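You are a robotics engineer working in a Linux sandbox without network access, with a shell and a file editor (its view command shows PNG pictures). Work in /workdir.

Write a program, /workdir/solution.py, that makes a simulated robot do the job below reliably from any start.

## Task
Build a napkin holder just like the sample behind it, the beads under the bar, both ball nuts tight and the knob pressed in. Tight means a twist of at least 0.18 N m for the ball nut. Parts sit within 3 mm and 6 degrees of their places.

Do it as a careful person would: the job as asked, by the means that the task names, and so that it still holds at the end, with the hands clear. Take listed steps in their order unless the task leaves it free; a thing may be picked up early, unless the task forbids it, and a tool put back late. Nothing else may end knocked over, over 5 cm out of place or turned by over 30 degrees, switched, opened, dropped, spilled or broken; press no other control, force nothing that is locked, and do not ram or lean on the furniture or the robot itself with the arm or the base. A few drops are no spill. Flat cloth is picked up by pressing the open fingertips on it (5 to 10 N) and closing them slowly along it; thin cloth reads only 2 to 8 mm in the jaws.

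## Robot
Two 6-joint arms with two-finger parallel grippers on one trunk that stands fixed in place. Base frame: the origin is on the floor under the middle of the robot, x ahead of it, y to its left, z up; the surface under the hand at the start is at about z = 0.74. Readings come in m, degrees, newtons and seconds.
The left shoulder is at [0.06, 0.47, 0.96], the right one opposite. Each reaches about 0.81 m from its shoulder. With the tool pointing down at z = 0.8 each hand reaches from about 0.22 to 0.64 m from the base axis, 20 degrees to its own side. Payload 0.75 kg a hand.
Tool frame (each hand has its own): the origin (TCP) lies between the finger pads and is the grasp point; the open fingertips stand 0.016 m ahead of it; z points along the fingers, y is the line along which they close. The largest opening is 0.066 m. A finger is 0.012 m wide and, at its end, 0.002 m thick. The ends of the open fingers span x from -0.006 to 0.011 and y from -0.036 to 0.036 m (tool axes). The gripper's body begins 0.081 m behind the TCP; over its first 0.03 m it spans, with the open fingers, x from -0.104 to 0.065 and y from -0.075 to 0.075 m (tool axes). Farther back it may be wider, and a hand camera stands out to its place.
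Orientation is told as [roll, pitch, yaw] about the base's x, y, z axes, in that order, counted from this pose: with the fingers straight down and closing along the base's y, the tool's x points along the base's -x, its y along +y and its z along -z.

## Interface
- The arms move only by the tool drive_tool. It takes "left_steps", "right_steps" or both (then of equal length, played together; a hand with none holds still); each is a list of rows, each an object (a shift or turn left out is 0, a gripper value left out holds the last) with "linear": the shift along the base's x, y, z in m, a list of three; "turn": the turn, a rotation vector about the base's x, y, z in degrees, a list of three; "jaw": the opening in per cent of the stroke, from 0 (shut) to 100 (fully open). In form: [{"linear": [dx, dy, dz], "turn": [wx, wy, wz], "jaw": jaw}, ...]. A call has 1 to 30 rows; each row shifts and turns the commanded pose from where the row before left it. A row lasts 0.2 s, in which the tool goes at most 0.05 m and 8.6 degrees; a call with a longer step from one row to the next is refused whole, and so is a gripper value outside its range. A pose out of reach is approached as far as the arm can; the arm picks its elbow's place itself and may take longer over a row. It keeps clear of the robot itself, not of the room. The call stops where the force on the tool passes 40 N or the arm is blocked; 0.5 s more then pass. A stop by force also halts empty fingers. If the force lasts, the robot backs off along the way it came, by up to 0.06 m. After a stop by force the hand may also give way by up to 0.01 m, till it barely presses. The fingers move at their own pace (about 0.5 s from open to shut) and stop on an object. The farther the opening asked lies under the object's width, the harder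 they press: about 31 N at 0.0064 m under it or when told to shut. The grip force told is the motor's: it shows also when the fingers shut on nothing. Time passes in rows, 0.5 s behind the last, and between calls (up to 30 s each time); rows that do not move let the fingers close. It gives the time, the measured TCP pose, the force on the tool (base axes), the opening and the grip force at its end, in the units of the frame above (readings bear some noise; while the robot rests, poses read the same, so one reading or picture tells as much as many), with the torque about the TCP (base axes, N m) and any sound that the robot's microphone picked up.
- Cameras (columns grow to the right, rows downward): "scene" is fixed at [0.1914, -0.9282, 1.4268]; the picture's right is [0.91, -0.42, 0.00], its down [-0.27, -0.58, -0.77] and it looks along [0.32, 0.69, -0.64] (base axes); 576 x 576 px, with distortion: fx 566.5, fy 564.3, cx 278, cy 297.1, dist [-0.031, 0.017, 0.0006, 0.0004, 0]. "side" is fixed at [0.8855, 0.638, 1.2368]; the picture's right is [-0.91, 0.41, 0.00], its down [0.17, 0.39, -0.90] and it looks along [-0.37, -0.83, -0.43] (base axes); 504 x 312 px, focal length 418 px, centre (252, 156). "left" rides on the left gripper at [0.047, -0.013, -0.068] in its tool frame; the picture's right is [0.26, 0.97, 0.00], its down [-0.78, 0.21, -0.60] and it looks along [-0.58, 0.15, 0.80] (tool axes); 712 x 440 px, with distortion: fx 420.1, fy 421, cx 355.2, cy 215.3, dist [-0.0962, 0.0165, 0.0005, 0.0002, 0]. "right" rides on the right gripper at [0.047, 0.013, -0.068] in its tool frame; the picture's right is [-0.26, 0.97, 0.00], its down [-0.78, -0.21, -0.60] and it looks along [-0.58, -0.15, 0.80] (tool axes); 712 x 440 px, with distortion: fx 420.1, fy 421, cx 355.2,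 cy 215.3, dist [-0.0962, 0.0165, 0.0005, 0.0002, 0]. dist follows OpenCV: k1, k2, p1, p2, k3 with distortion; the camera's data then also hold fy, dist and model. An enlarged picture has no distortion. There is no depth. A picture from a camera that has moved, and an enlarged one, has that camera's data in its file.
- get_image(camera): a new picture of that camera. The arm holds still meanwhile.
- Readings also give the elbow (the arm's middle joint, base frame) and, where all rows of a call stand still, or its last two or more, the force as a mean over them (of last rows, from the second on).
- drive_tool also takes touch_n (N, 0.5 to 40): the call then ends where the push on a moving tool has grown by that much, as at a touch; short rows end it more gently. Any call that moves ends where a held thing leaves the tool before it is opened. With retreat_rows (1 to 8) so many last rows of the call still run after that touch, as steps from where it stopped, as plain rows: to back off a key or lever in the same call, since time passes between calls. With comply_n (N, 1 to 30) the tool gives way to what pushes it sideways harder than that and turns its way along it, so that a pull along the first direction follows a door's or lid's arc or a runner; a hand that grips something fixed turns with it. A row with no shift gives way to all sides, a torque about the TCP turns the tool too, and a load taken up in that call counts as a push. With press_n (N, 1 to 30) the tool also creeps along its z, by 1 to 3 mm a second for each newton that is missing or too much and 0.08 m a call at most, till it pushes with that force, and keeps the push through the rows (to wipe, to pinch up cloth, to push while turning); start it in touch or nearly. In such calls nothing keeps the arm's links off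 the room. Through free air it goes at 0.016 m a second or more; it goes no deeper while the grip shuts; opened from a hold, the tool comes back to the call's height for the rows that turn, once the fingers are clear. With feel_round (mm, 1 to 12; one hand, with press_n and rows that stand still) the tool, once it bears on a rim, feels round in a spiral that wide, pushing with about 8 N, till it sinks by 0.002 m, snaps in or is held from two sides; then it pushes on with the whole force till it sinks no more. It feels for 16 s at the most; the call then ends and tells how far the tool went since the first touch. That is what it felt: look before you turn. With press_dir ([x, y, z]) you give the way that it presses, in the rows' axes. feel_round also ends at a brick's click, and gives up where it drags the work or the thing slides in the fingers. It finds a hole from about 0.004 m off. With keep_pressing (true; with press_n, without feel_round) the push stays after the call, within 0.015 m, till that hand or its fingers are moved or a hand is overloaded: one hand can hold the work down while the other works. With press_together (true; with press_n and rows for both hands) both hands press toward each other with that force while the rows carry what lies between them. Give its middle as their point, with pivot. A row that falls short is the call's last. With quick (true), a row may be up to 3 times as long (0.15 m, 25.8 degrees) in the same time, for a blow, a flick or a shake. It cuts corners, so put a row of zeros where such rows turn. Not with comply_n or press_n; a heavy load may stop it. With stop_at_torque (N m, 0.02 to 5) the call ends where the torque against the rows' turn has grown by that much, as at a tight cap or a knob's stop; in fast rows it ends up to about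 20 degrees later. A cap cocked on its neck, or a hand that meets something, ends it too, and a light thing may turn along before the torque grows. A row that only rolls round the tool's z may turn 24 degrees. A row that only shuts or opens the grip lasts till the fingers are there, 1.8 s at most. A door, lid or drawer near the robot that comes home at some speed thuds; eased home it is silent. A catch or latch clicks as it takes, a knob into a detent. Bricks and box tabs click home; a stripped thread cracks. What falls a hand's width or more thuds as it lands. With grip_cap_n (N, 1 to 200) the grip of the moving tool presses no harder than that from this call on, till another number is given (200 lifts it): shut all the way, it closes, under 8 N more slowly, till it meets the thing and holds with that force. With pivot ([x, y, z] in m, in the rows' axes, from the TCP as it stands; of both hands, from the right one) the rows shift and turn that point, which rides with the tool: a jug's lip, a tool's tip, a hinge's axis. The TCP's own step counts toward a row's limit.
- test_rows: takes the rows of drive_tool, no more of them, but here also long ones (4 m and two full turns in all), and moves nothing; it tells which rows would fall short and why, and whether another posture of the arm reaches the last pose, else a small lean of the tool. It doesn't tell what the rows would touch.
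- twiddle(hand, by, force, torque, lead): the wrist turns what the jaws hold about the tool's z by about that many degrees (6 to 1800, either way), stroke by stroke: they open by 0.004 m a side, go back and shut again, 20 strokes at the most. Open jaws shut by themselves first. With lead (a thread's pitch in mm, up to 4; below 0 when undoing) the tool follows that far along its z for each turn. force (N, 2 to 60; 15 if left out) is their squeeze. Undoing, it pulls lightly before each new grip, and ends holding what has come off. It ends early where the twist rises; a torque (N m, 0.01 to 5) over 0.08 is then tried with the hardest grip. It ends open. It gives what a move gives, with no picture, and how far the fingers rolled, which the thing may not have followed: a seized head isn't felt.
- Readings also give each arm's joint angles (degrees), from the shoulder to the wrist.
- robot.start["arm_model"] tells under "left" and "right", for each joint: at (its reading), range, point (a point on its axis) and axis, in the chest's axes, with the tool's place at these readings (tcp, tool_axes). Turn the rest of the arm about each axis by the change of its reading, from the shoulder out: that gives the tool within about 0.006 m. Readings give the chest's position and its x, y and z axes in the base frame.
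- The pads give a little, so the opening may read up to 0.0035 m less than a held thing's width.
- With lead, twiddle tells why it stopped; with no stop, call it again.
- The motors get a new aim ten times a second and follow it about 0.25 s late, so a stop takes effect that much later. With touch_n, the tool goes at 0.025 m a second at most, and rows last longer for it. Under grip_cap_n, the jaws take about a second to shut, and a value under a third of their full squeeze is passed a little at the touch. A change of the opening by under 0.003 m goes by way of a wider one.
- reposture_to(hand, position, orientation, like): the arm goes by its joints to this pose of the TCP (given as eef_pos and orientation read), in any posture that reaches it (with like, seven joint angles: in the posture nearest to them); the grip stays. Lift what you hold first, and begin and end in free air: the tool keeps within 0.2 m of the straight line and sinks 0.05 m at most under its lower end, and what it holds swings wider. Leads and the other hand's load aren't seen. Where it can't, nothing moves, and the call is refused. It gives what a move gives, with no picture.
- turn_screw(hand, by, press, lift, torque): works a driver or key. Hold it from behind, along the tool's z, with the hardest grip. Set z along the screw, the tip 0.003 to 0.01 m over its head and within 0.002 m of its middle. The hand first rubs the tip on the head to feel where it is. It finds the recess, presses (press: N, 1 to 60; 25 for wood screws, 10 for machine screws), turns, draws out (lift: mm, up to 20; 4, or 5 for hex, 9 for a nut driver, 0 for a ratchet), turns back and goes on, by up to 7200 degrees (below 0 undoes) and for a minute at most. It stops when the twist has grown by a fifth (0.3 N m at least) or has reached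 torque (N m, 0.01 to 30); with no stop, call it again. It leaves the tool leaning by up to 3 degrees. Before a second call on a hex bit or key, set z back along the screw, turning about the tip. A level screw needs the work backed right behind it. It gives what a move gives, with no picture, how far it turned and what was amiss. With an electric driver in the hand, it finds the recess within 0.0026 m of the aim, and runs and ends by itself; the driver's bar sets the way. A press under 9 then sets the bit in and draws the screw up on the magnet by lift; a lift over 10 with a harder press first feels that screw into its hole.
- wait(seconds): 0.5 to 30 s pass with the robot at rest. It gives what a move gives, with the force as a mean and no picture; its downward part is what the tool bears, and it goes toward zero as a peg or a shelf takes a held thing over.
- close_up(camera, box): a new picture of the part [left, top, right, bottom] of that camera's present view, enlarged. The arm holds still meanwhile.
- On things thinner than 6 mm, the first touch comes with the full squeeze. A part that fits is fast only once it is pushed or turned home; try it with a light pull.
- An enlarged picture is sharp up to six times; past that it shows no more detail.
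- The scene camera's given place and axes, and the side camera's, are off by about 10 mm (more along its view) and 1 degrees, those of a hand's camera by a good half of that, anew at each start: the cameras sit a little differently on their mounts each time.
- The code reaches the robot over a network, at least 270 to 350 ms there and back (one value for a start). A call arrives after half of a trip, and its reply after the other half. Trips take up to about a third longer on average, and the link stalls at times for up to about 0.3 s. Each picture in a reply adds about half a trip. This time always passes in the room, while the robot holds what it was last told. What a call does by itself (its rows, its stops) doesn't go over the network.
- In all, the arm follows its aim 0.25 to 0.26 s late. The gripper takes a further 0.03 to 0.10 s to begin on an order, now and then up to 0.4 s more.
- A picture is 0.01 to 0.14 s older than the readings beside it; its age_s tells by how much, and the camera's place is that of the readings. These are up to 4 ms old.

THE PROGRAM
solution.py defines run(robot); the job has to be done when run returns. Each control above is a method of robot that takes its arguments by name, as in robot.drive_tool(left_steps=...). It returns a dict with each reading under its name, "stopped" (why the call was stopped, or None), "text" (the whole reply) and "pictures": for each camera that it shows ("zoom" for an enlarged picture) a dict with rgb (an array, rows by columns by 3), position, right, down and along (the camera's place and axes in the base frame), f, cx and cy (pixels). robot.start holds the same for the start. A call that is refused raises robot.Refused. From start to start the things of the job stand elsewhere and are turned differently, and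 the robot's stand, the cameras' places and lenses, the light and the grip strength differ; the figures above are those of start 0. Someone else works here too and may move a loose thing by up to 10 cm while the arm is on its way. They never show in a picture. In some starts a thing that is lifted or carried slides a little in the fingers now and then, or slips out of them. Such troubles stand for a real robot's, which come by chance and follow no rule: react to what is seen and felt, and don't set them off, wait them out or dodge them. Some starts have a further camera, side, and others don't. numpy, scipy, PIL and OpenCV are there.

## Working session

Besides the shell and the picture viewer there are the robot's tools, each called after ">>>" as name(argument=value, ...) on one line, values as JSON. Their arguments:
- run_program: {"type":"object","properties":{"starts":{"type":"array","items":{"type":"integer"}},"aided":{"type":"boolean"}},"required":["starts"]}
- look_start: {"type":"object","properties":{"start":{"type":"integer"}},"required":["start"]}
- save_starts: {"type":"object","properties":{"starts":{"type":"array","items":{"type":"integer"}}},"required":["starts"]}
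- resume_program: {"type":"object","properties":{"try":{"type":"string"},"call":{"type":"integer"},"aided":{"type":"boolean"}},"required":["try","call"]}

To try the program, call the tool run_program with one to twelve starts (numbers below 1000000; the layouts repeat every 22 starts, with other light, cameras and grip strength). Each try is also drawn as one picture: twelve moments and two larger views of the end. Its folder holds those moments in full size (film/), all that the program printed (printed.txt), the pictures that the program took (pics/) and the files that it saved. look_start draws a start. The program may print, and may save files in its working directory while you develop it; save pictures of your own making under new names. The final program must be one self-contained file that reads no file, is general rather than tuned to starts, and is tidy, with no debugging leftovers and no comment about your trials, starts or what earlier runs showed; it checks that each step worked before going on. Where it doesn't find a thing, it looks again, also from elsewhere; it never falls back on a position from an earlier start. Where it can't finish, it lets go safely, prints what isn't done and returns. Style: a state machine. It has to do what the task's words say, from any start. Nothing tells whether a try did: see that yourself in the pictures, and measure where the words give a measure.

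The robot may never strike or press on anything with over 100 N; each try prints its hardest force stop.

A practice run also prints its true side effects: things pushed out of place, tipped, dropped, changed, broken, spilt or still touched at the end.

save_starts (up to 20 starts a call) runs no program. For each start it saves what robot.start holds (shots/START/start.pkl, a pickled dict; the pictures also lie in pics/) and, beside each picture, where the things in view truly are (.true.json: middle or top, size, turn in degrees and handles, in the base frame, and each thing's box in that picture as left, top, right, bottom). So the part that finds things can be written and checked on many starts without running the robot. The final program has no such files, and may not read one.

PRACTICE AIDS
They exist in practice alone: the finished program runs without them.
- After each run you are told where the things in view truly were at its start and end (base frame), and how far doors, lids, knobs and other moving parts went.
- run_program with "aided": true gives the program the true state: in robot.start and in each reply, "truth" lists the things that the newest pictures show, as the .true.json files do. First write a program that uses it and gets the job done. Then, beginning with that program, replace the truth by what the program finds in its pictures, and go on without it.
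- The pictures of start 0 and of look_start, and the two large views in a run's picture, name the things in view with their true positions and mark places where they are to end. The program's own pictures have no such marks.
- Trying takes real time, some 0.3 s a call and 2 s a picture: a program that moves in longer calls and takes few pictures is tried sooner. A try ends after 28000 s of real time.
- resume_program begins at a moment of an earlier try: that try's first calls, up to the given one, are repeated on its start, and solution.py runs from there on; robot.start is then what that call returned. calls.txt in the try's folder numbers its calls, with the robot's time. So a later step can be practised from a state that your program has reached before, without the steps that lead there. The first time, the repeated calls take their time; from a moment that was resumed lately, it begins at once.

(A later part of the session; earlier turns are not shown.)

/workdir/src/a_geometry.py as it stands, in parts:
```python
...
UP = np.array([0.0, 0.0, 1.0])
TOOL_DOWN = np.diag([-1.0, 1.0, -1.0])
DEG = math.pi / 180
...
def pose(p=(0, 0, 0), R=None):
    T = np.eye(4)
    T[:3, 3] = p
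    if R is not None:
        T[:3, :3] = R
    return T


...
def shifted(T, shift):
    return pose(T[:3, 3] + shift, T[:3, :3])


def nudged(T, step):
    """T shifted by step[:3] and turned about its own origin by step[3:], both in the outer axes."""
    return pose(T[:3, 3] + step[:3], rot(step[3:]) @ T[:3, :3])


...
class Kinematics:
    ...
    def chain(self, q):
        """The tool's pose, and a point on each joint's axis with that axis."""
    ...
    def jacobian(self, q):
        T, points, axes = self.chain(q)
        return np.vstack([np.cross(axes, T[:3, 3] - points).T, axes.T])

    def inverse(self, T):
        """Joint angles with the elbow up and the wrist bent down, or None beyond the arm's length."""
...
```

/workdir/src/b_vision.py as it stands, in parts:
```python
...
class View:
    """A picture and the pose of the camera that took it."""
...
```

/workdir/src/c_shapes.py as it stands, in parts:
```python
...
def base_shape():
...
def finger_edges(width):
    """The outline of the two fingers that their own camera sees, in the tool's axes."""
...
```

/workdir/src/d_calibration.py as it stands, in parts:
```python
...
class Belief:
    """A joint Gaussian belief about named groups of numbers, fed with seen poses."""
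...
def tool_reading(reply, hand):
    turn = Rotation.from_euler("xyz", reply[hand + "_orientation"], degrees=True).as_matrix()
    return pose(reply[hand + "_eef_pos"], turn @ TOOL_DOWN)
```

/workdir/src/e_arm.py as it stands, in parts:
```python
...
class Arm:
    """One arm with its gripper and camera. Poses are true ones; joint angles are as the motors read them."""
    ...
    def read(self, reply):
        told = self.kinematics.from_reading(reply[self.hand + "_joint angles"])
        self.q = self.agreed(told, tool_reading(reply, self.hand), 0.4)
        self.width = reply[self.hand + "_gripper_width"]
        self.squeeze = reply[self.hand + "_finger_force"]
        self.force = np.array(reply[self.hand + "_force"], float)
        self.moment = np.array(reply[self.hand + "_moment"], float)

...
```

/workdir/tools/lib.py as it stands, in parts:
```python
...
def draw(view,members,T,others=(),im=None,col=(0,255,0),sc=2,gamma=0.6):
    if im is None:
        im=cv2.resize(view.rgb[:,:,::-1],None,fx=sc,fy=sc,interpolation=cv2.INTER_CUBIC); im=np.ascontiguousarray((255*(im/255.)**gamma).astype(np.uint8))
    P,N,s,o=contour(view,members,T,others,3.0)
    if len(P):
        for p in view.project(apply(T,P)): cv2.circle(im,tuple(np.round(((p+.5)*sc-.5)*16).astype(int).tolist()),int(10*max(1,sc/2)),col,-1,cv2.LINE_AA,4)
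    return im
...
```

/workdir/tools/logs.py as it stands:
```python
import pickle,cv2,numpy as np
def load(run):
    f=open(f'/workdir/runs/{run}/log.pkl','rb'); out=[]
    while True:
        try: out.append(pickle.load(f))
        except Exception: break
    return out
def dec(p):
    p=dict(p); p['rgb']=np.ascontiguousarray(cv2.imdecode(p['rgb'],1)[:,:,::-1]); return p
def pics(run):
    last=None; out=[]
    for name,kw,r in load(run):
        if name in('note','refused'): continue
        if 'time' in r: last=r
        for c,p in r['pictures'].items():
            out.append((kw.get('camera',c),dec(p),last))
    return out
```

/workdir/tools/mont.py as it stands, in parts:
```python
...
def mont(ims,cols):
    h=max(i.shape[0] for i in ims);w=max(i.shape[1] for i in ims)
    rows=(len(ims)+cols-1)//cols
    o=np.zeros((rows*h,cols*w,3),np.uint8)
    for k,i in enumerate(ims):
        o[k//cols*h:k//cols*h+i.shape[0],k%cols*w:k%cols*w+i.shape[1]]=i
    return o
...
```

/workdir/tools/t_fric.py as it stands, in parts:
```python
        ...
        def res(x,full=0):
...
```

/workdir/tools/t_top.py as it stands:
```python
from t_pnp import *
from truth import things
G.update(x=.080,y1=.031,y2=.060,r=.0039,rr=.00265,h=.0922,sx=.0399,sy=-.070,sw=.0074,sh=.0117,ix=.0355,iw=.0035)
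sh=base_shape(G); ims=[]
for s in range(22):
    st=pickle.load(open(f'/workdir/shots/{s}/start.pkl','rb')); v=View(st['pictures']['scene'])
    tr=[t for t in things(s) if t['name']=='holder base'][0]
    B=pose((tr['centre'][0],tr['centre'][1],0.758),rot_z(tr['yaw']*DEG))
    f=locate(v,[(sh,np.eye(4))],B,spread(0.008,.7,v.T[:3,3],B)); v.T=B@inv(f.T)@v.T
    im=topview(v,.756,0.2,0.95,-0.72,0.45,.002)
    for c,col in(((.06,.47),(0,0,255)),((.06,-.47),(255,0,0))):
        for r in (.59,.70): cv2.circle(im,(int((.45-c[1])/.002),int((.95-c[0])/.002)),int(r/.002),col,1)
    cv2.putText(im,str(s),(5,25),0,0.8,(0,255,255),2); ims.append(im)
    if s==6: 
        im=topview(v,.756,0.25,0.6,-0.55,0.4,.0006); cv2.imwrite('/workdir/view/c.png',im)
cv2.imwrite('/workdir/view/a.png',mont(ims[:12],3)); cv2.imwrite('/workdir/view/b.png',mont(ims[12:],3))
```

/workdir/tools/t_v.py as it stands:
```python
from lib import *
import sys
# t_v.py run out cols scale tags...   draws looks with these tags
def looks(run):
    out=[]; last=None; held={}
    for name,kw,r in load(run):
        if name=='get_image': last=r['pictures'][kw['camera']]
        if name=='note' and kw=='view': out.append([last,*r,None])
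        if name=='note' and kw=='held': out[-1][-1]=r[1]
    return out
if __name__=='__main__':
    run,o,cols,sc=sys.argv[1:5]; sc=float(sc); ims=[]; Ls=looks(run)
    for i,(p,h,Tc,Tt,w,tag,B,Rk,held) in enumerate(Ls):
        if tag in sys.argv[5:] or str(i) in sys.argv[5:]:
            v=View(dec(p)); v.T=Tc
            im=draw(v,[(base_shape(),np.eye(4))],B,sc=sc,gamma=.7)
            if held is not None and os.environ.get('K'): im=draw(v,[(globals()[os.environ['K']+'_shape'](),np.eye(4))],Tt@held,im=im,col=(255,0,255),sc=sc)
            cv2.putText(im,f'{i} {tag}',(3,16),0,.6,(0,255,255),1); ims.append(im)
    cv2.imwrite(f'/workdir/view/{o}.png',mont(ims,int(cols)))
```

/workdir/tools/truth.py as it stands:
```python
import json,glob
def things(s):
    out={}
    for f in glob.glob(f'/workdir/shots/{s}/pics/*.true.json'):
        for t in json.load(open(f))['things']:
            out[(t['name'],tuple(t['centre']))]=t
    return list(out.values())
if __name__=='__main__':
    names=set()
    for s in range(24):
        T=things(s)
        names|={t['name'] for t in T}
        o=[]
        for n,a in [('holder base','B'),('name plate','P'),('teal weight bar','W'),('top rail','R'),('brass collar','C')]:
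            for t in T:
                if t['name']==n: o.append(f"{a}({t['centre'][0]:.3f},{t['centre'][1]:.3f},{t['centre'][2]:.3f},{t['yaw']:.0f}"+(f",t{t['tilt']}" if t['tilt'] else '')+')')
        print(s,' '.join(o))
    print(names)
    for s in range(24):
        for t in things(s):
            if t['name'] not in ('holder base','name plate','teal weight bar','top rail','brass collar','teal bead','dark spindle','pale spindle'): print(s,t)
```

```bash
cd /workdir/tools; python3 t_top.py >/dev/null 2>&1; python3 truth.py | cut -c1-230
```

```text
0 B(0.503,-0.184,0.796,0) P(0.623,0.095,0.774,-89) W(0.623,-0.475,0.762,-13) R(0.320,-0.289,0.746,76) R(0.451,-0.606,0.760,-104,t11) C(0.392,-0.061,0.744,93)
1 B(0.372,-0.150,0.796,-72) P(0.490,0.167,0.774,-94) W(0.515,-0.440,0.762,-94) R(0.600,-0.400,0.746,-89) R(0.379,-0.448,0.762,81) C(0.475,0.280,0.760,-176)
2 B(0.468,-0.145,0.796,71) P(0.590,0.126,0.774,-86) W(0.635,-0.401,0.762,29,t10) R(0.375,-0.605,0.746,-163) R(0.457,-0.404,0.762,-89) C(0.607,0.008,0.760,141)
3 B(0.495,-0.128,0.796,0) P(0.625,0.106,0.774,-91) W(0.584,-0.450,0.762,-98) R(0.431,-0.357,0.762,82) R(0.325,-0.382,0.746,82) C(0.552,-0.016,0.748,-180,t90)
4 B(0.402,-0.208,0.796,-70) P(0.555,0.105,0.774,-90) W(0.572,-0.477,0.762,-92) R(0.465,-0.423,0.762,120) R(0.349,-0.636,0.746,-31) C(0.255,0.191,0.748,43,t90)
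5 B(0.500,-0.107,0.796,-74) P(0.587,0.169,0.774,-85) W(0.675,-0.380,0.746,89) R(0.512,-0.323,0.762,174) R(0.475,-0.530,0.746,5) C(0.363,-0.149,0.744,115)
6 B(0.406,-0.067,0.796,84) P(0.521,0.235,0.774,-90) W(0.476,-0.313,0.762,-89) R(0.561,-0.342,0.755,-55,t10) R(0.349,-0.385,0.762,74) C(0.290,-0.006,0.744,-122)
7 B(0.390,-0.135,0.796,-156) P(0.561,0.130,0.774,-87) W(0.581,-0.421,0.762,-98) R(0.639,-0.497,0.746,80) R(0.413,-0.551,0.746,-11,t180) C(0.305,0.085,0.760,96)
8 B(0.554,0.019,0.796,-89) P(0.650,0.277,0.774,-86) W(0.637,-0.254,0.762,-78) R(0.711,-0.242,0.746,88) R(0.539,-0.275,0.762,7) C(0.699,0.371,0.744,21,t180)
9 B(0.545,-0.062,0.796,175) P(0.581,0.163,0.774,-92) W(0.618,-0.401,0.762,100) R(0.538,-0.513,0.762,109) R(0.541,-0.250,0.758,-87,t9) C(0.331,0.002,0.744,162)
10 B(0.401,-0.228,0.796,-163) P(0.536,0.041,0.774,-89) W(0.652,-0.523,0.759,29,t9) R(0.524,-0.527,0.762,-96) R(0.469,-0.479,0.762,70) C(0.265,0.118,0.744,-97)
11 B(0.541,-0.062,0.796,-173) P(0.585,0.208,0.774,-89) W(0.641,-0.410,0.761,160,t9) R(0.531,-0.335,0.762,81) R(0.370,-0.031,0.746,74) C(0.357,0.115,0.760,86)
12 B(0.459,-0.047,0.796,80) P(0.683,0.203,0.774,-92) W(0.709,-0.337,0.760,-9,t9) R(0.562,-0.468,0.761,91,t12) R(0.498,-0.395,0.762,79) C(0.599,0.358,0.744,-73)
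13 B(0.556,-0.032,0.796,-174) P(0.617,0.201,0.774,-95) W(0.639,-0.322,0.762,-32,t10) R(0.473,-0.241,0.762,91) R(0.432,-0.462,0.762,-7) C(0.325,0.123,0.744,19)
14 B(0.436,-0.099,0.796,-82) P(0.536,0.160,0.774,-94) W(0.561,-0.427,0.762,-94) R(0.414,-0.255,0.746,-178) R(0.449,-0.477,0.762,-77) C(0.262,0.011,0.744,126)
15 B(0.402,-0.067,0.796,-104) P(0.574,0.195,0.774,-90) W(0.525,-0.354,0.762,-92) R(0.464,-0.271,0.762,64) R(0.564,-0.368,0.762,-93) C(0.310,0.255,0.748,90,t90)
16 B(0.467,-0.163,0.796,-77) P(0.554,0.159,0.774,-88) W(0.526,-0.413,0.762,-88) R(0.593,-0.372,0.751,94,t90) R(0.319,-0.592,0.746,-144) C(0.398,0.004,0.744,174)
17 B(0.470,-0.078,0.796,8) P(0.554,0.164,0.774,-87) W(0.570,-0.409,0.762,101) R(0.332,-0.222,0.746,163) R(0.427,-0.376,0.762,168) C(0.278,0.055,0.744,-157,t180)
18 B(0.380,-0.099,0.796,5) P(0.497,0.165,0.774,-90) W(0.653,-0.444,0.757,-78,t13) R(0.541,-0.394,0.762,88) R(0.456,-0.428,0.762,63) C(0.547,0.258,0.744,145)
19 B(0.525,-0.186,0.796,61) P(0.594,0.099,0.774,-90) W(0.571,-0.452,0.762,-88) R(0.487,-0.531,0.762,-85) R(0.441,-0.456,0.762,-88) C(0.308,0.016,0.744,-74)
20 B(0.507,-0.210,0.796,-85) P(0.548,0.074,0.774,-91) W(0.636,-0.497,0.756,-134,t8) R(0.383,-0.293,0.746,87) R(0.367,-0.627,0.751,0,t36) C(0.624,0.082,0.744,154)
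21 B(0.429,-0.132,0.796,9) P(0.524,0.122,0.774,-89) W(0.555,-0.436,0.760,146,t10) R(0.434,-0.430,0.762,-87) R(0.393,-0.579,0.758,87,t9) C(0.294,-0.196,0.744,146)
22 B(0.503,-0.184,0.796,0) P(0.623,0.095,0.774,-89) W(0.623,-0.475,0.762,-13) R(0.320,-0.289,0.746,76) R(0.451,-0.606,0.760,-104,t11) C(0.392,-0.061,0.744,93)
23 B(0.372,-0.150,0.796,-72) P(0.490,0.167,0.774,-94) W(0.515,-0.440,0.762,-94) R(0.600,-0.400,0.746,-89) R(0.379,-0.448,0.762,81) C(0.475,0.280,0.760,-176)
{'name plate', 'teal weight bar', 'teal bead', 'top rail', 'dark spindle', 'brass collar', 'pale spindle', 'holder base'}
```

View /workdir/view/a.png

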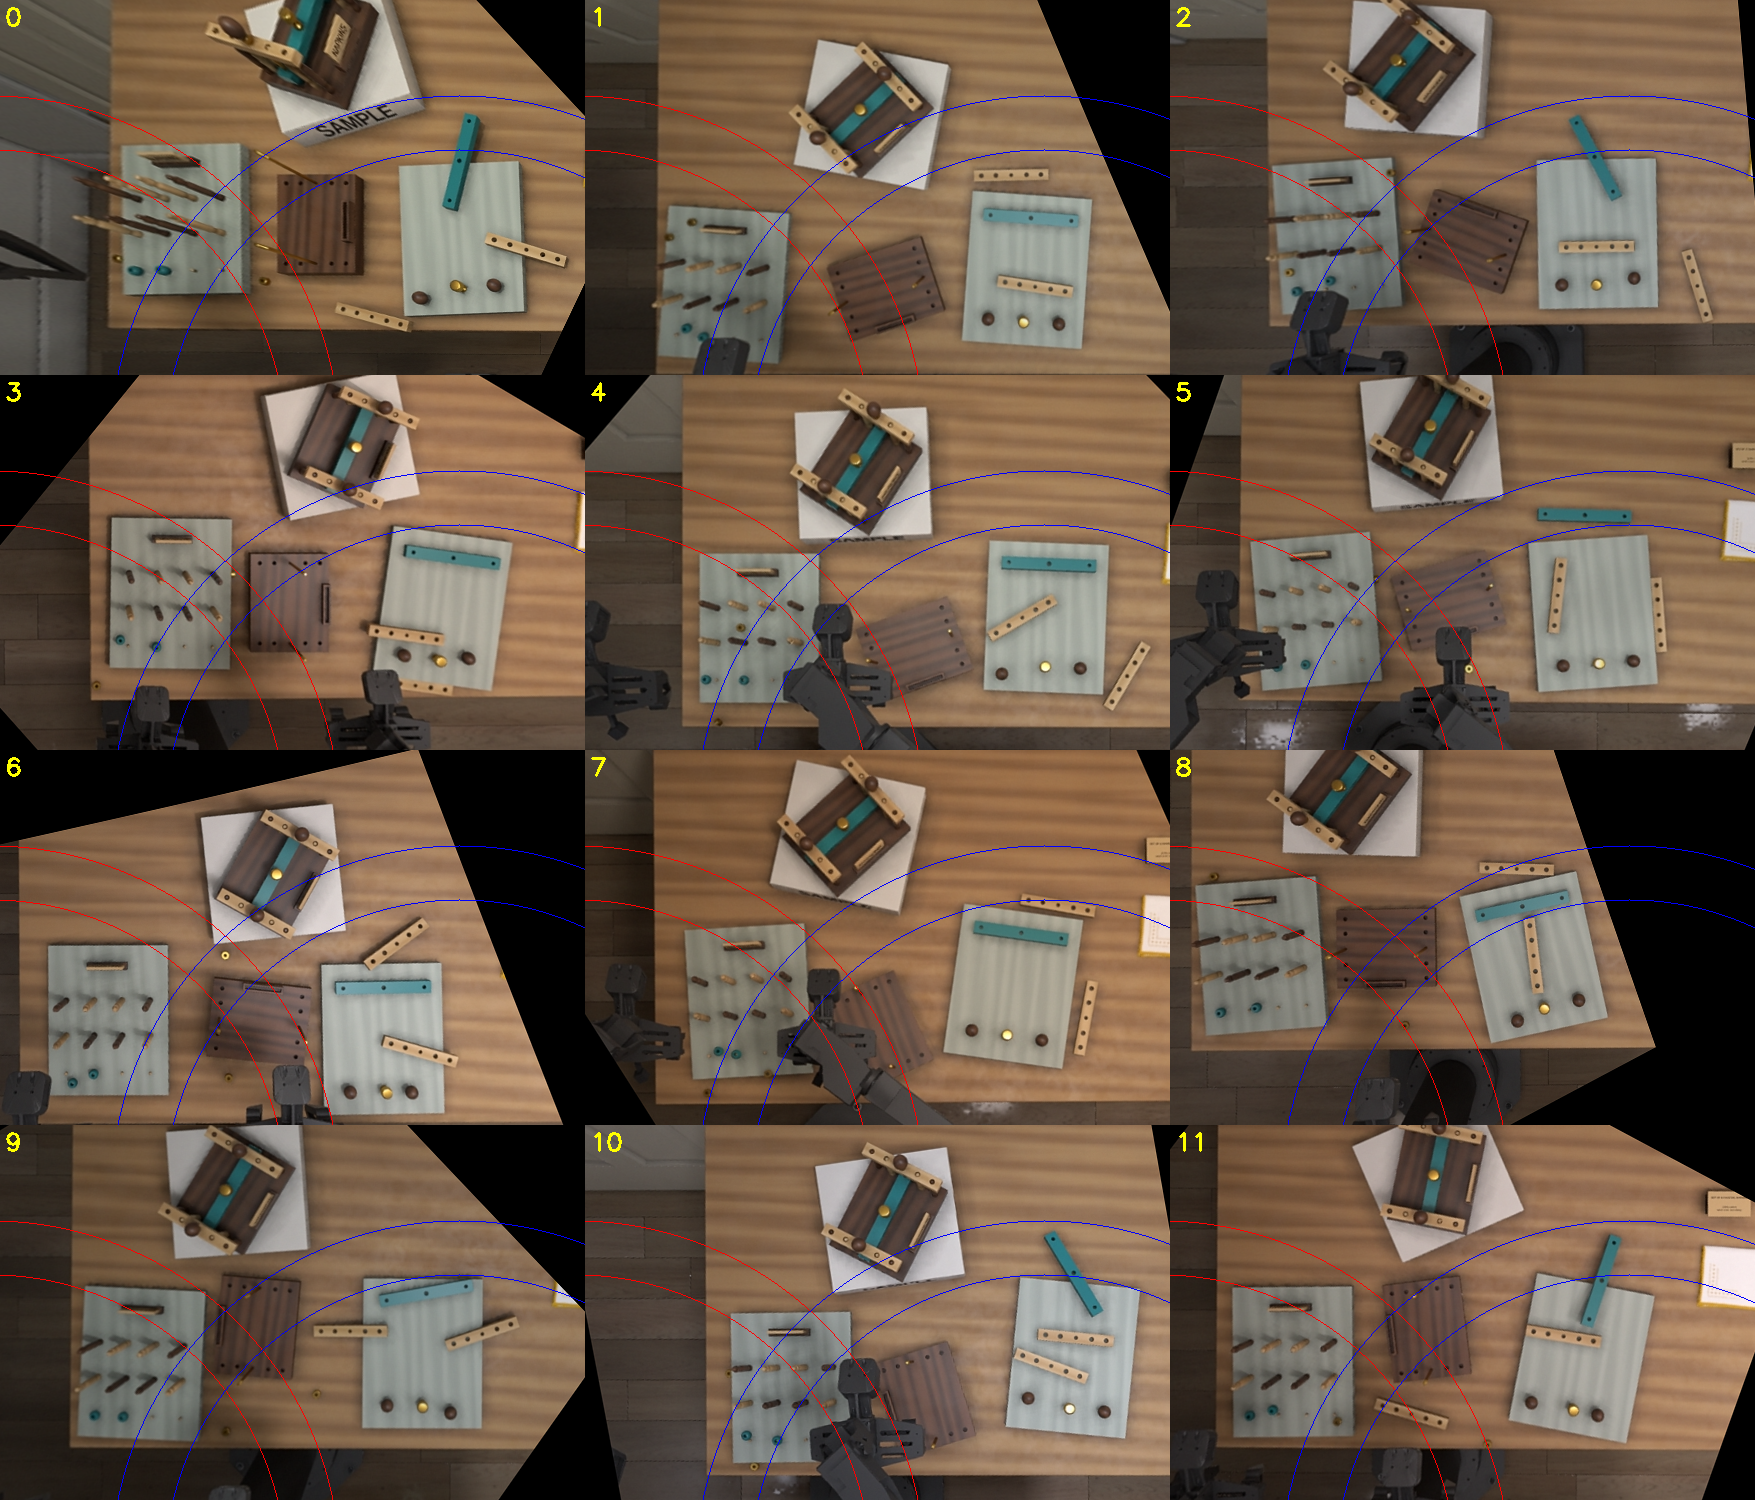

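View /workdir/view/b.png

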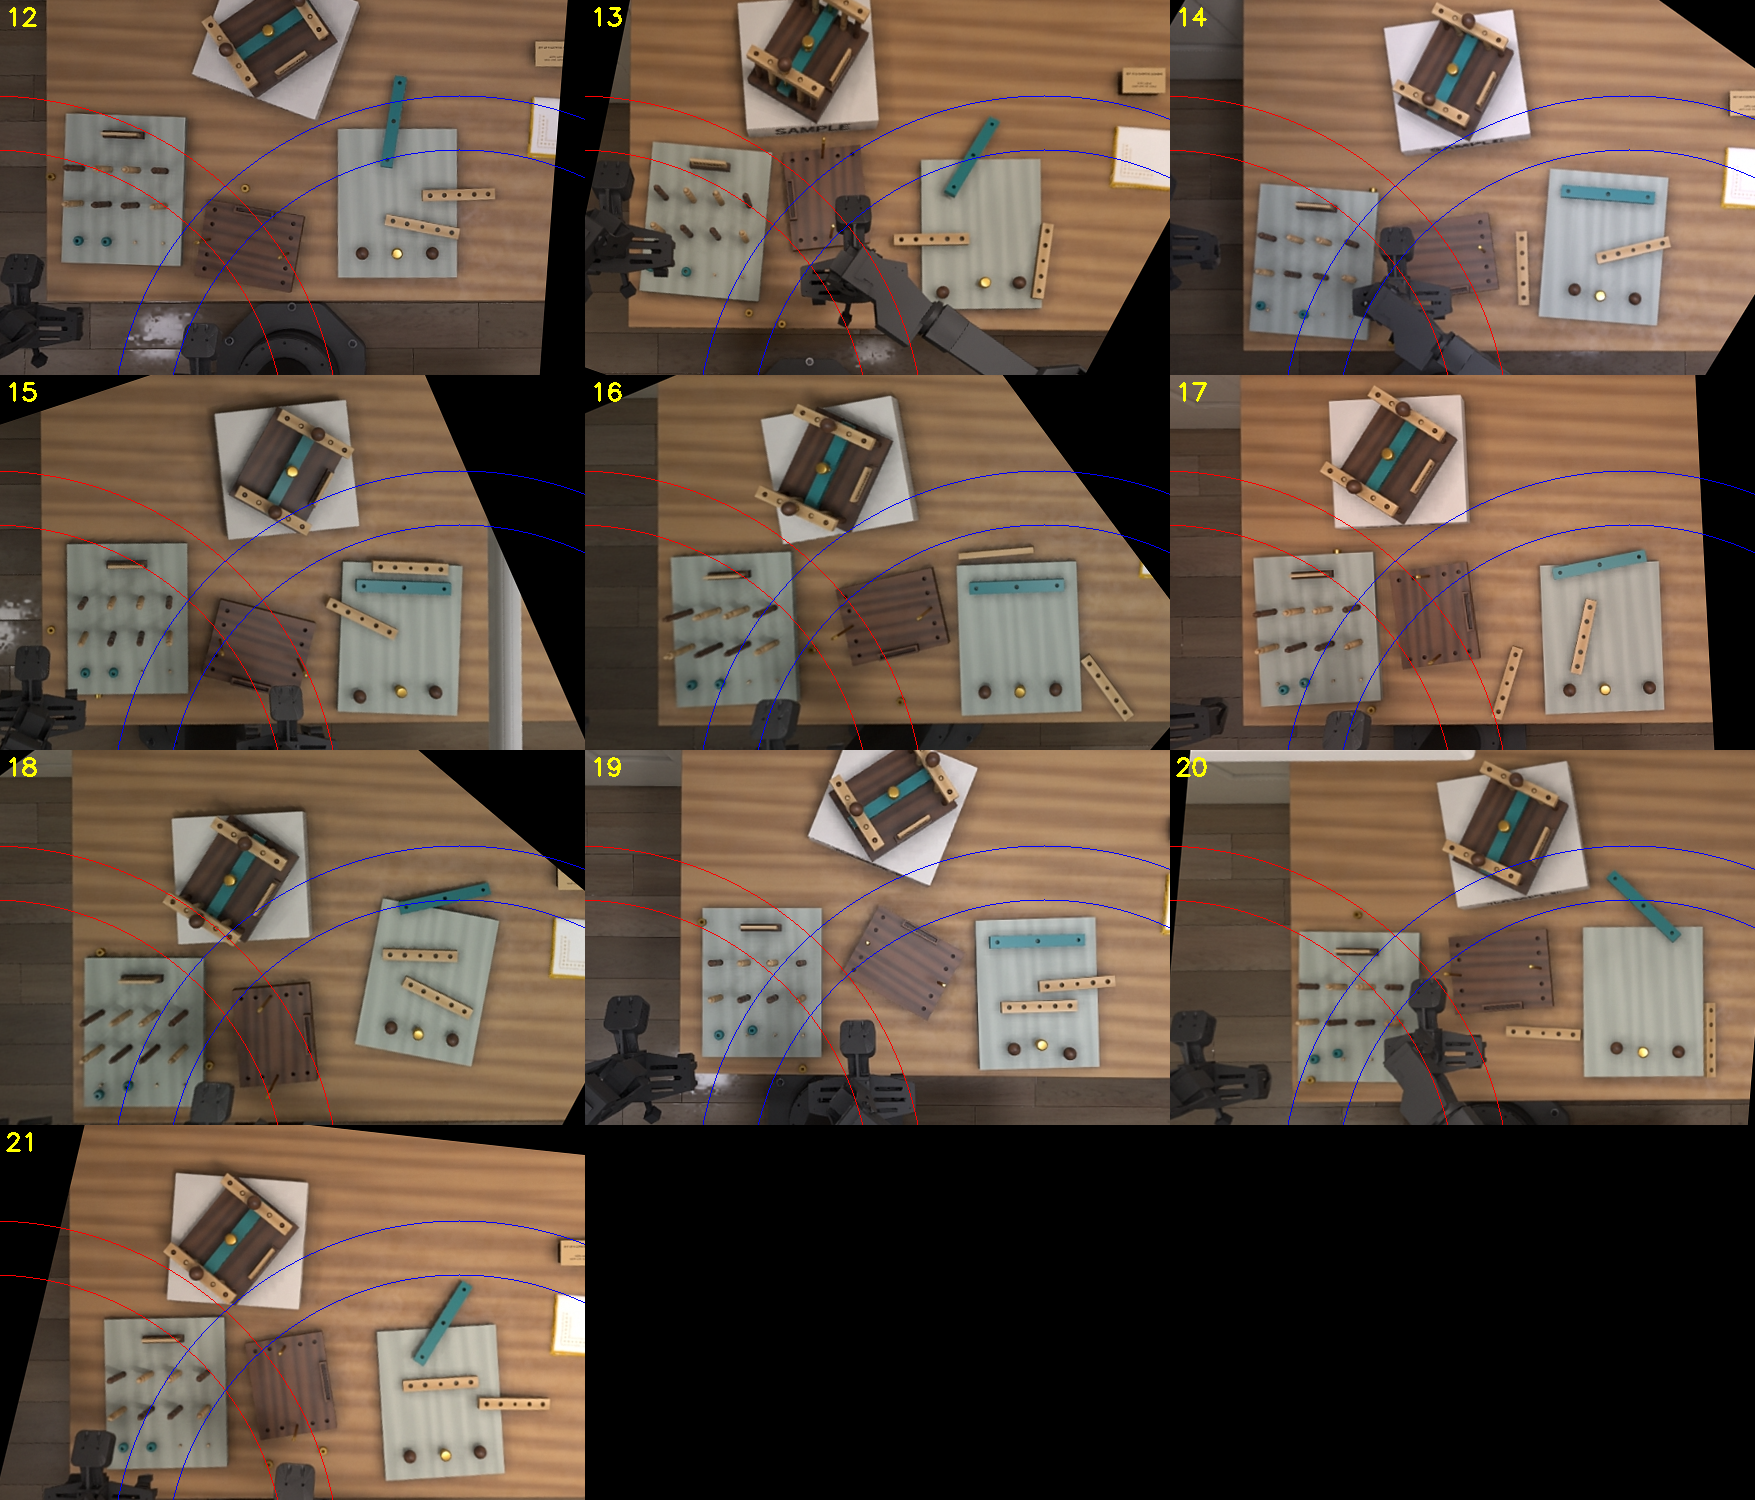

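```bash
cd /workdir/tools; cat > t_v2.py <<'E'
from t_v import *
run=sys.argv[1]; K=sys.argv[2]; ims=[]
for i,(p,h,Tc,Tt,w,tag,B,Rk,held) in enumerate(looks(run)):
    if held is not None: print(i,tag,h,'w %.1f'%(w*1e3),held[:3,3]*1e3,held[:3,2]); H=held
    if str(i) in sys.argv[3:]:
        v=View(dec(p)); v.T=Tc; sc=3
        im=draw(v,[(base_shape(),np.eye(4))],B,sc=sc,gamma=.55)
        im=draw(v,[(finger_edges(w),np.eye(4))],Tt,im=im,col=(0,255,255),sc=2.99)
        if tag not in('gripped','prepick'): im=draw(v,[(globals()[K+'_shape'](),np.eye(4))],Tt@H,im=im,col=(255,0,255),sc=2.99)
        im=im[60*sc:,230*sc:490*sc].copy(); cv2.putText(im,f'{i} {tag}',(3,16),0,.6,(0,255,255),1); ims.append(im)
cv2.imwrite('/workdir/view/a.png',mont(ims,3))
E
sed -i 's/sc=2.99/sc=3/g' t_v2.py; python3 t_v2.py 011_start6 spindle 11 12 14; python3 t_v2.py 011_start50 bead 2>/dev/null | head -20; python3 t_v2.py 011_start28 nut 2>/dev/null;  python3 t_v2.py 011_start6 spindle 11 12 14 >/dev/null
```

```text
11 lifted left w 11.7 [ 6.759 -0.446 19.11 ] [-0.336 -0.009 -0.942]
12 preplace left w 11.7 [ 7.049 -0.076 20.61 ] [-0.365  0.006 -0.931]
20 lifted left w 11.9 [ 7.    -0.241 20.516] [-0.345  0.004 -0.939]
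21 preplace left w 0.2 [ 6.804 -0.621 22.648] [-0.343 -0.033 -0.939]
29 lifted left w 11.5 [ 4.608 -0.165 21.79 ] [-0.337  0.001 -0.941]
30 preplace left w 11.5 [ 4.291 -0.213 22.08 ] [-0.37   0.007 -0.929]
38 lifted left w 11.5 [ 5.779 -0.137 21.162] [-0.371  0.011 -0.929]
39 preplace left w 11.5 [ 5.494 -0.128 21.583] [-0.377  0.012 -0.926]
47 lifted right w 21.8 [ 1.823  0.078 11.887] [ 0.004  0.023 -1.   ]
11 lifted left w 17.4 [ 4.695 -0.581  9.648] [-0.046  0.017 -0.999]
12 preplace left w 17.4 [ 4.51  -0.626 10.079] [-0.048  0.028 -0.998]
19 lifted left w 5.0 [ 2.113 -0.175 19.444] [ 0.009  0.001 -1.   ]
22 lifted right w 23.5 [ 2.095  0.031 12.932] [ 0.002 -0.025 -1.   ]
23 preplace right w 23.5 [ 2.292  0.009 13.113] [ 0.002 -0.021 -1.   ]
30 lifted right w 20.3 [ 2.361 -0.523 25.544] [ 0.019 -0.007 -1.   ]
6 lifted right w 23.5 [ 3.641  0.829 11.868] [ 0.006  0.007 -1.   ]
7 preplace right w 23.5 [ 4.012  0.712 11.824] [ 0.008  0.007 -1.   ]
```

View /workdir/view/a.png

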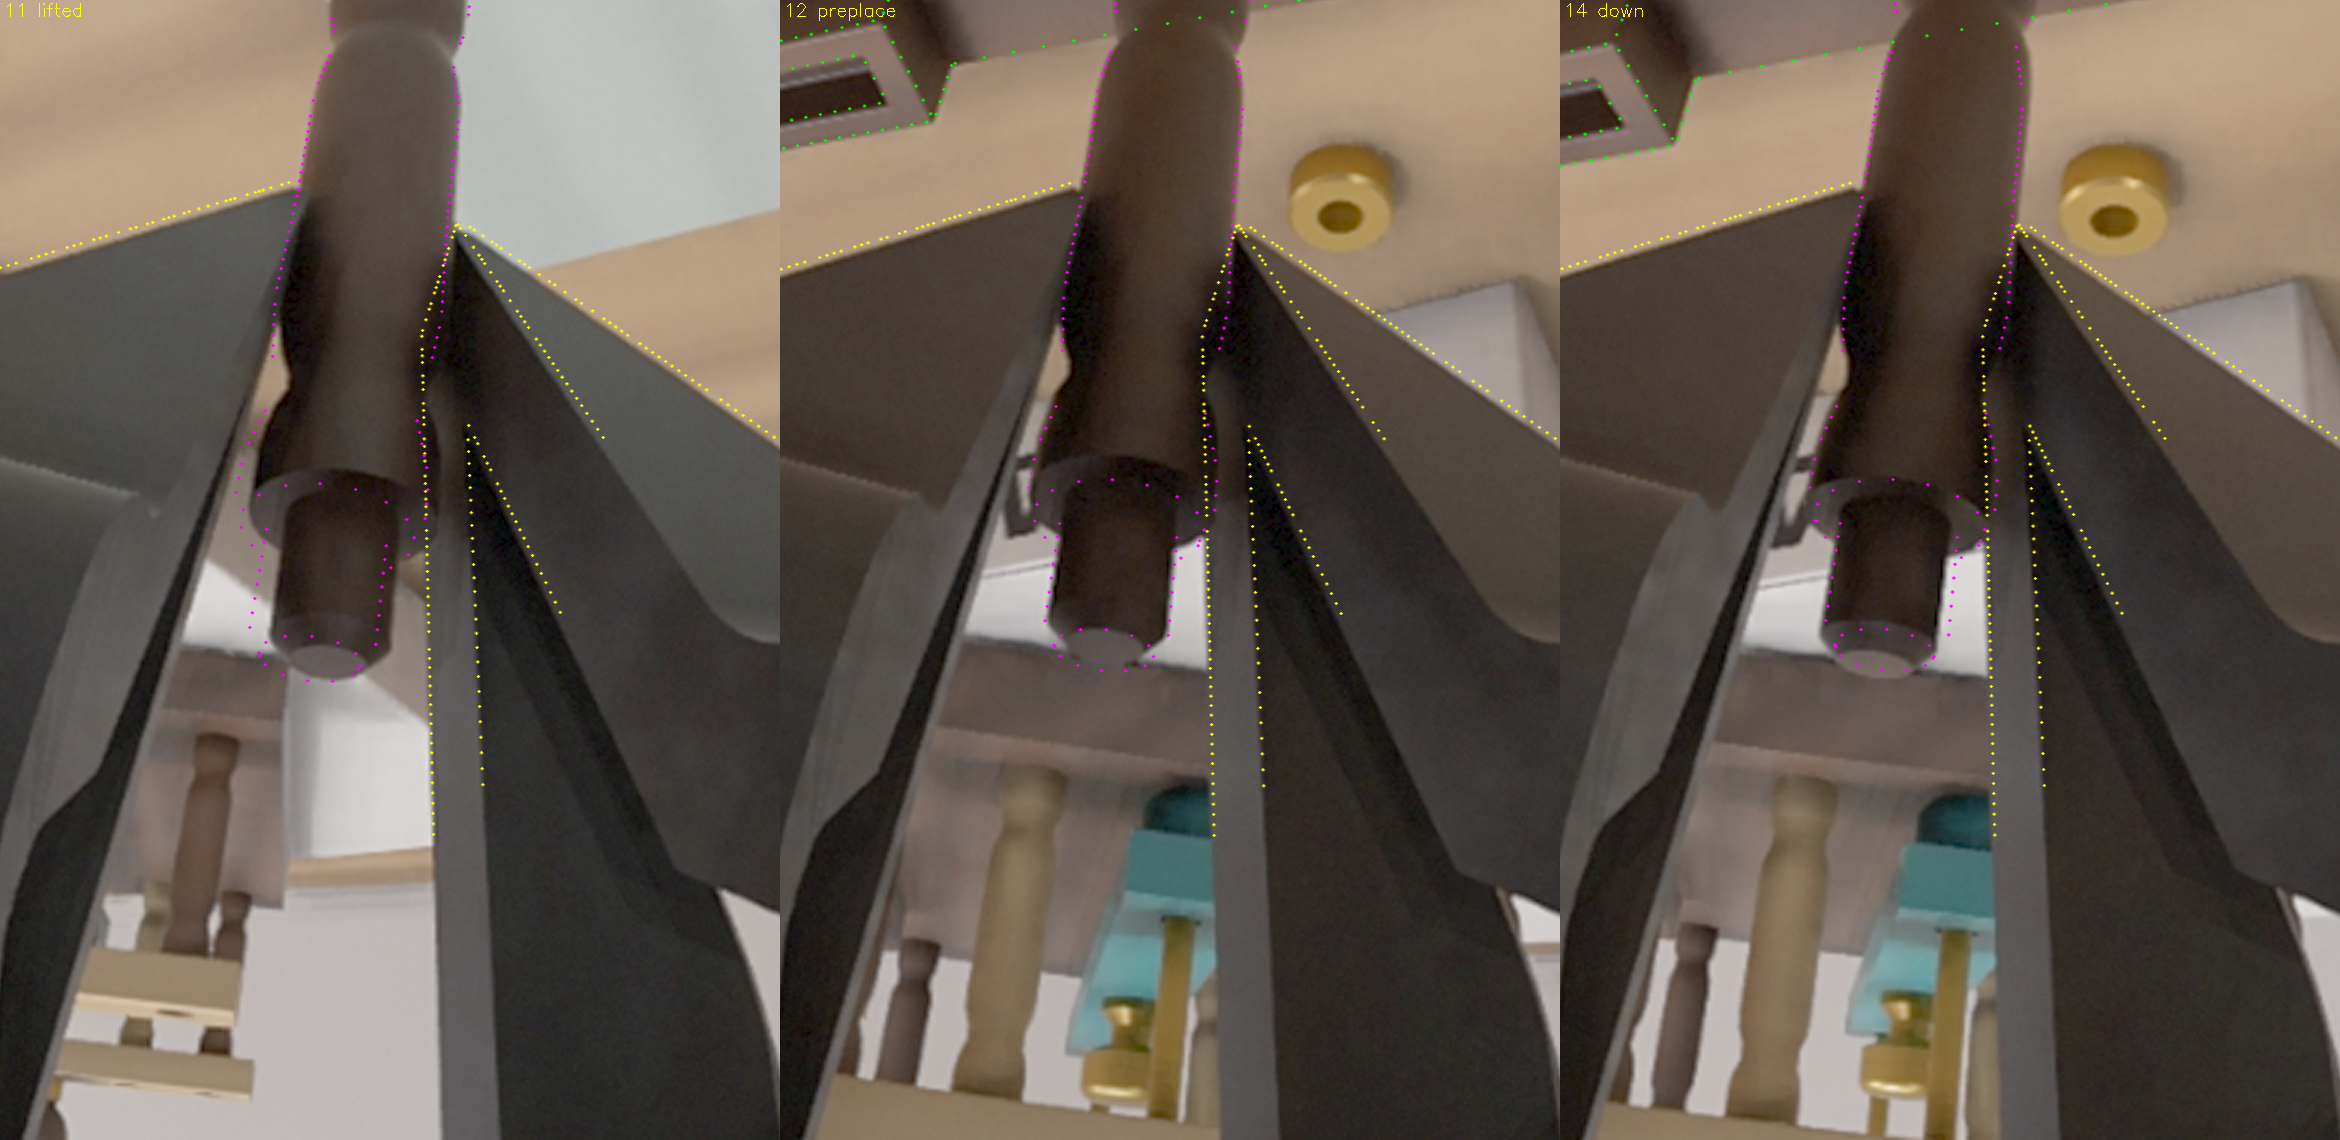

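```bash
cd /workdir/tools; cat t_fric.py | head -40; cat > t_k.py <<'E'
from lib import *
class Rb: pass
def samples(run):
    L=load(run); rb=Rb(); rb.start=L[0][2]; B=Belief(); out={}
    for h in('left','right'):
        a=Arm(rb,B,h); cmd=pose(tool_reading(rb.start,h)[:3,3]+UP*.009,TOOL_DOWN); rows=[]
        for name,kw,r in L[1:]:
            if name in('note','refused','get_image','close_up'): continue
            if name!='drive_tool':
                if kw.get('hand')==h: break
                continue
            if h+'_steps' not in kw: continue
            if r['stopped'] or any(k in kw for k in('press_n','comply_n','touch_n')): break
            for s in kw[h+'_steps']: cmd=nudged(cmd,np.r_[s.get('linear',[0,0,0]),np.array(s.get('turn',[0,0,0.]))*DEG])
            a.read(r); rows.append((cmd,a.q.copy(),np.r_[a.force,a.moment]))
        out[h]=(a,rows)
    return out
def grav(k,q):
    T,points,axes=k.chain(q); G=[]
    for centre,last in((points[2],2),(points[3],3),(T[:3,3],6),(T[:3,3]-T[:3,0]*.1,6)):
        t=np.zeros(6); arm=centre-points[:last]; t[:last]=9.8*(arm[:,0]*axes[:last,1]-arm[:,1]*axes[:last,0]); G.append(t)
    T=np.zeros(6); arm=points[3]-points; G.append(9.8*(arm[:,0]*axes[:,1]-arm[:,1]*axes[:,0]))
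    return np.array(G)
if __name__=='__main__':
  for run in ['005_start0','005_start1','005_start8','007_start6','011_start6','011_start50']:
    for h,(a,rows) in samples(run).items():
        if len(rows)<15: continue
        k=a.kinematics
        tau=np.array([k.jacobian(q).T@w for c,q,w in rows]); G=np.array([grav(k,q) for c,q,w in rows])
        def fit(off):
            Y=np.array([k.inverse(shifted(c,off))-q for c,q,w in rows])/DEG; res=[];co=[]
            for j in range(6):
                A=np.c_[tau[:,j],G[:,:4,j]]; x=np.linalg.lstsq(np.vstack([A,np.eye(5)*1e-2]),np.r_[Y[:,j],np.zeros(5)],rcond=None)[0]; res.append(Y[:,j]-A@x); co.append(x)
            return np.array(res),np.array(co)
        o=least_squares(lambda o:fit(o*1e-3)[0].ravel(),np.zeros(3),loss='soft_l1',f_scale=.1,diff_step=None,x_scale=1).x; r,co=fit(o*1e-3)
        print(run,h,len(rows),'off',o,'deg/Nm',co[:,0],'rms',r.std(1),'|tau|80',np.percentile(abs(tau),80,axis=0))
E
python3 t_k.py
```

```text
from lib import *
def grav(K,q):
    T,P,A=K.chain(q)
    ms=[((P[1]+P[2])/2,.8,1),((P[2]+P[3])/2,.9,2),(P[3]+(T[:3,3]-P[3])*.4,.9,5)]
    g=np.array([sum(np.cross(c-P[j],-UP*m*9.8)@A[j] for c,m,k in ms if k>=j) for j in range(6)])
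    g2=np.array([np.cross(T[:3,0]*.03,-UP*9.8)@A[j] for j in range(6)])
    return g,g2
for run in ['005_start0','005_start1','005_start6','005_start8']:
    L=load(run); st=L[0][2]
    for h in('right','left'):
        K=Kinematics(st['arm_model'][h],st['chest position']); T0=reading(st,h); D=[]; prev=K.inverse(T0)
        for n,kw,r in L:
            if n=='drive_tool': last=r
            if n=='note' and r[0]==h:
                q=K.inverse(reading(last,h)); c=K.inverse(r[1])
                if np.abs(c-prev).max()>1e-3: D.append((r[1],q,np.sign(c-prev)*(np.abs(c-prev)>1.5*DEG),*grav(K,q)))
                prev=c
        def res(x,full=0):
            R=[]
            for C,q,s,g,g2 in D:
                C2=pose(C[:3,3]+x[:3]*1e-3,C[:3,:3]@T0[:3,:3].T@rot(x[3:6]*DEG)@T0[:3,:3])
                c=K.inverse(C2)
                if c is None: c=q
                R.append((q-c)/DEG-(x[6:12]-x[12:18]*s+x[18:24]*g+x[24:30]*g2))
            R=np.array(R)
            return R if full else np.r_[R.ravel()/.2,x[:3]/5,x[3:6]/2,x[6:12]/1,x[18:30]/2]
        x=least_squares(res,np.zeros(30),loss='soft_l1').x
        print(run[4:],h[0],st[h+'_orientation'],x[:6].round(1),'\n   b',x[6:12].round(2),'d',x[12:18].round(2),'g',x[19:23].round(2),'g2',x[27:30].round(1),'e',res(x,1).std(0).round(2))
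005_start0 left 17 off [-0.201  1.309  1.276] deg/Nm [-0.139  0.124 -0.094 -0.281 -0.044 -5.261] rms [0.203 0.599 0.301 0.192 0.15  0.168] |tau|80 [0.303 0.716 1.804 0.094 1.654 0.06 ]
005_start0 right 28 off [ 1.788  1.47  -1.114] deg/Nm [-0.255  0.391 -0.453 -0.358  0.215 -3.419] rms [0.202 0.462 0.394 0.159 0.274 0.245] |tau|80 [0.409 0.743 1.851 0.186 1.292 0.058]
005_start1 left 17 off [ 3.176 -1.545 -2.541] deg/Nm [-0.101  2.601 -0.383 -0.092  0.199 -5.642] rms [0.254 0.396 0.176 0.147 0.187 0.163] |tau|80 [0.454 0.222 1.488 0.193 0.994 0.06 ]
005_start1 right 28 off [ 1.129 -0.774  0.645] deg/Nm [-0.369  1.066 -0.284 -1.232  0.1   -4.481] rms [0.301 0.412 0.21  0.153 0.224 0.22 ] |tau|80 [0.365 0.438 1.653 0.139 1.13  0.059]
005_start8 left 17 off [ 3.497 -0.819 -2.295] deg/Nm [ 0.097 -0.103 -0.194 -0.391 -0.058 -4.723] rms [0.18  0.565 0.297 0.117 0.202 0.143] |tau|80 [0.4   0.916 1.862 0.132 1.426 0.072]Traceback (most recent call last):
  File "/workdir/tools/t_k.py", line 35, in <module>
    o=least_squares(lambda o:fit(o*1e-3)[0].ravel(),np.zeros(3),loss='soft_l1',f_scale=.1,diff_step=None,x_scale=1).x; r,co=fit(o*1e-3)
      ~~~~~~~~~~~~~^^^^^^^^^^^^^^^^^^^^^^^^^^^^^^^^^^^^^^^^^^^^^^^^^^^^^^^^^^^^^^^^^^^^^^^^^^^^^^^^^^^^^^^^^^^^^^^^
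    return func(*args, **kwargs)
    result = trf(vector_fun.fun, vector_fun.jac, x0, f0, J0, lb, ub, ftol, xtol,
                 gtol, max_nfev, x_scale, loss_function, tr_solver,
                 tr_options.copy(), verbose, callback=callback_wrapped)
    return trf_no_bounds(
        fun, jac, x0, f0, J0, ftol, xtol, gtol, max_nfev, x_scale,
        loss_function, tr_solver, tr_options, verbose, callback=callback)
    f_new = fun(x_new)
    self._update_fun()
    ~~~~~~~~~~~~~~~~^^
    self.f = self.fun_wrapped(xp_copy(self.x))
             ~~~~~~~~~~~~~~~~^^^^^^^^^^^^^^^^^
    return np.atleast_1d(self.fun(x))
                         ~~~~~~~~^^^
    return self.f(x, *self.args, **self.kwargs)
           ~~~~~~^^^^^^^^^^^^^^^^^^^^^^^^^^^^^^
  File "/workdir/tools/t_k.py", line 35, in <lambda>
    o=least_squares(lambda o:fit(o*1e-3)[0].ravel(),np.zeros(3),loss='soft_l1',f_scale=.1,diff_step=None,x_scale=1).x; r,co=fit(o*1e-3)
                             ~~~^^^^^^^^
  File "/workdir/tools/t_k.py", line 31, in fit
    Y=np.array([k.inverse(shifted(c,off))-q for c,q,w in rows])/DEG; res=[];co=[]
                ~~~~~~~~~~~~~~~~~~~~~~~~~^~
TypeError: unsupported operand type(s) for -: 'NoneType' and 'float'
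```

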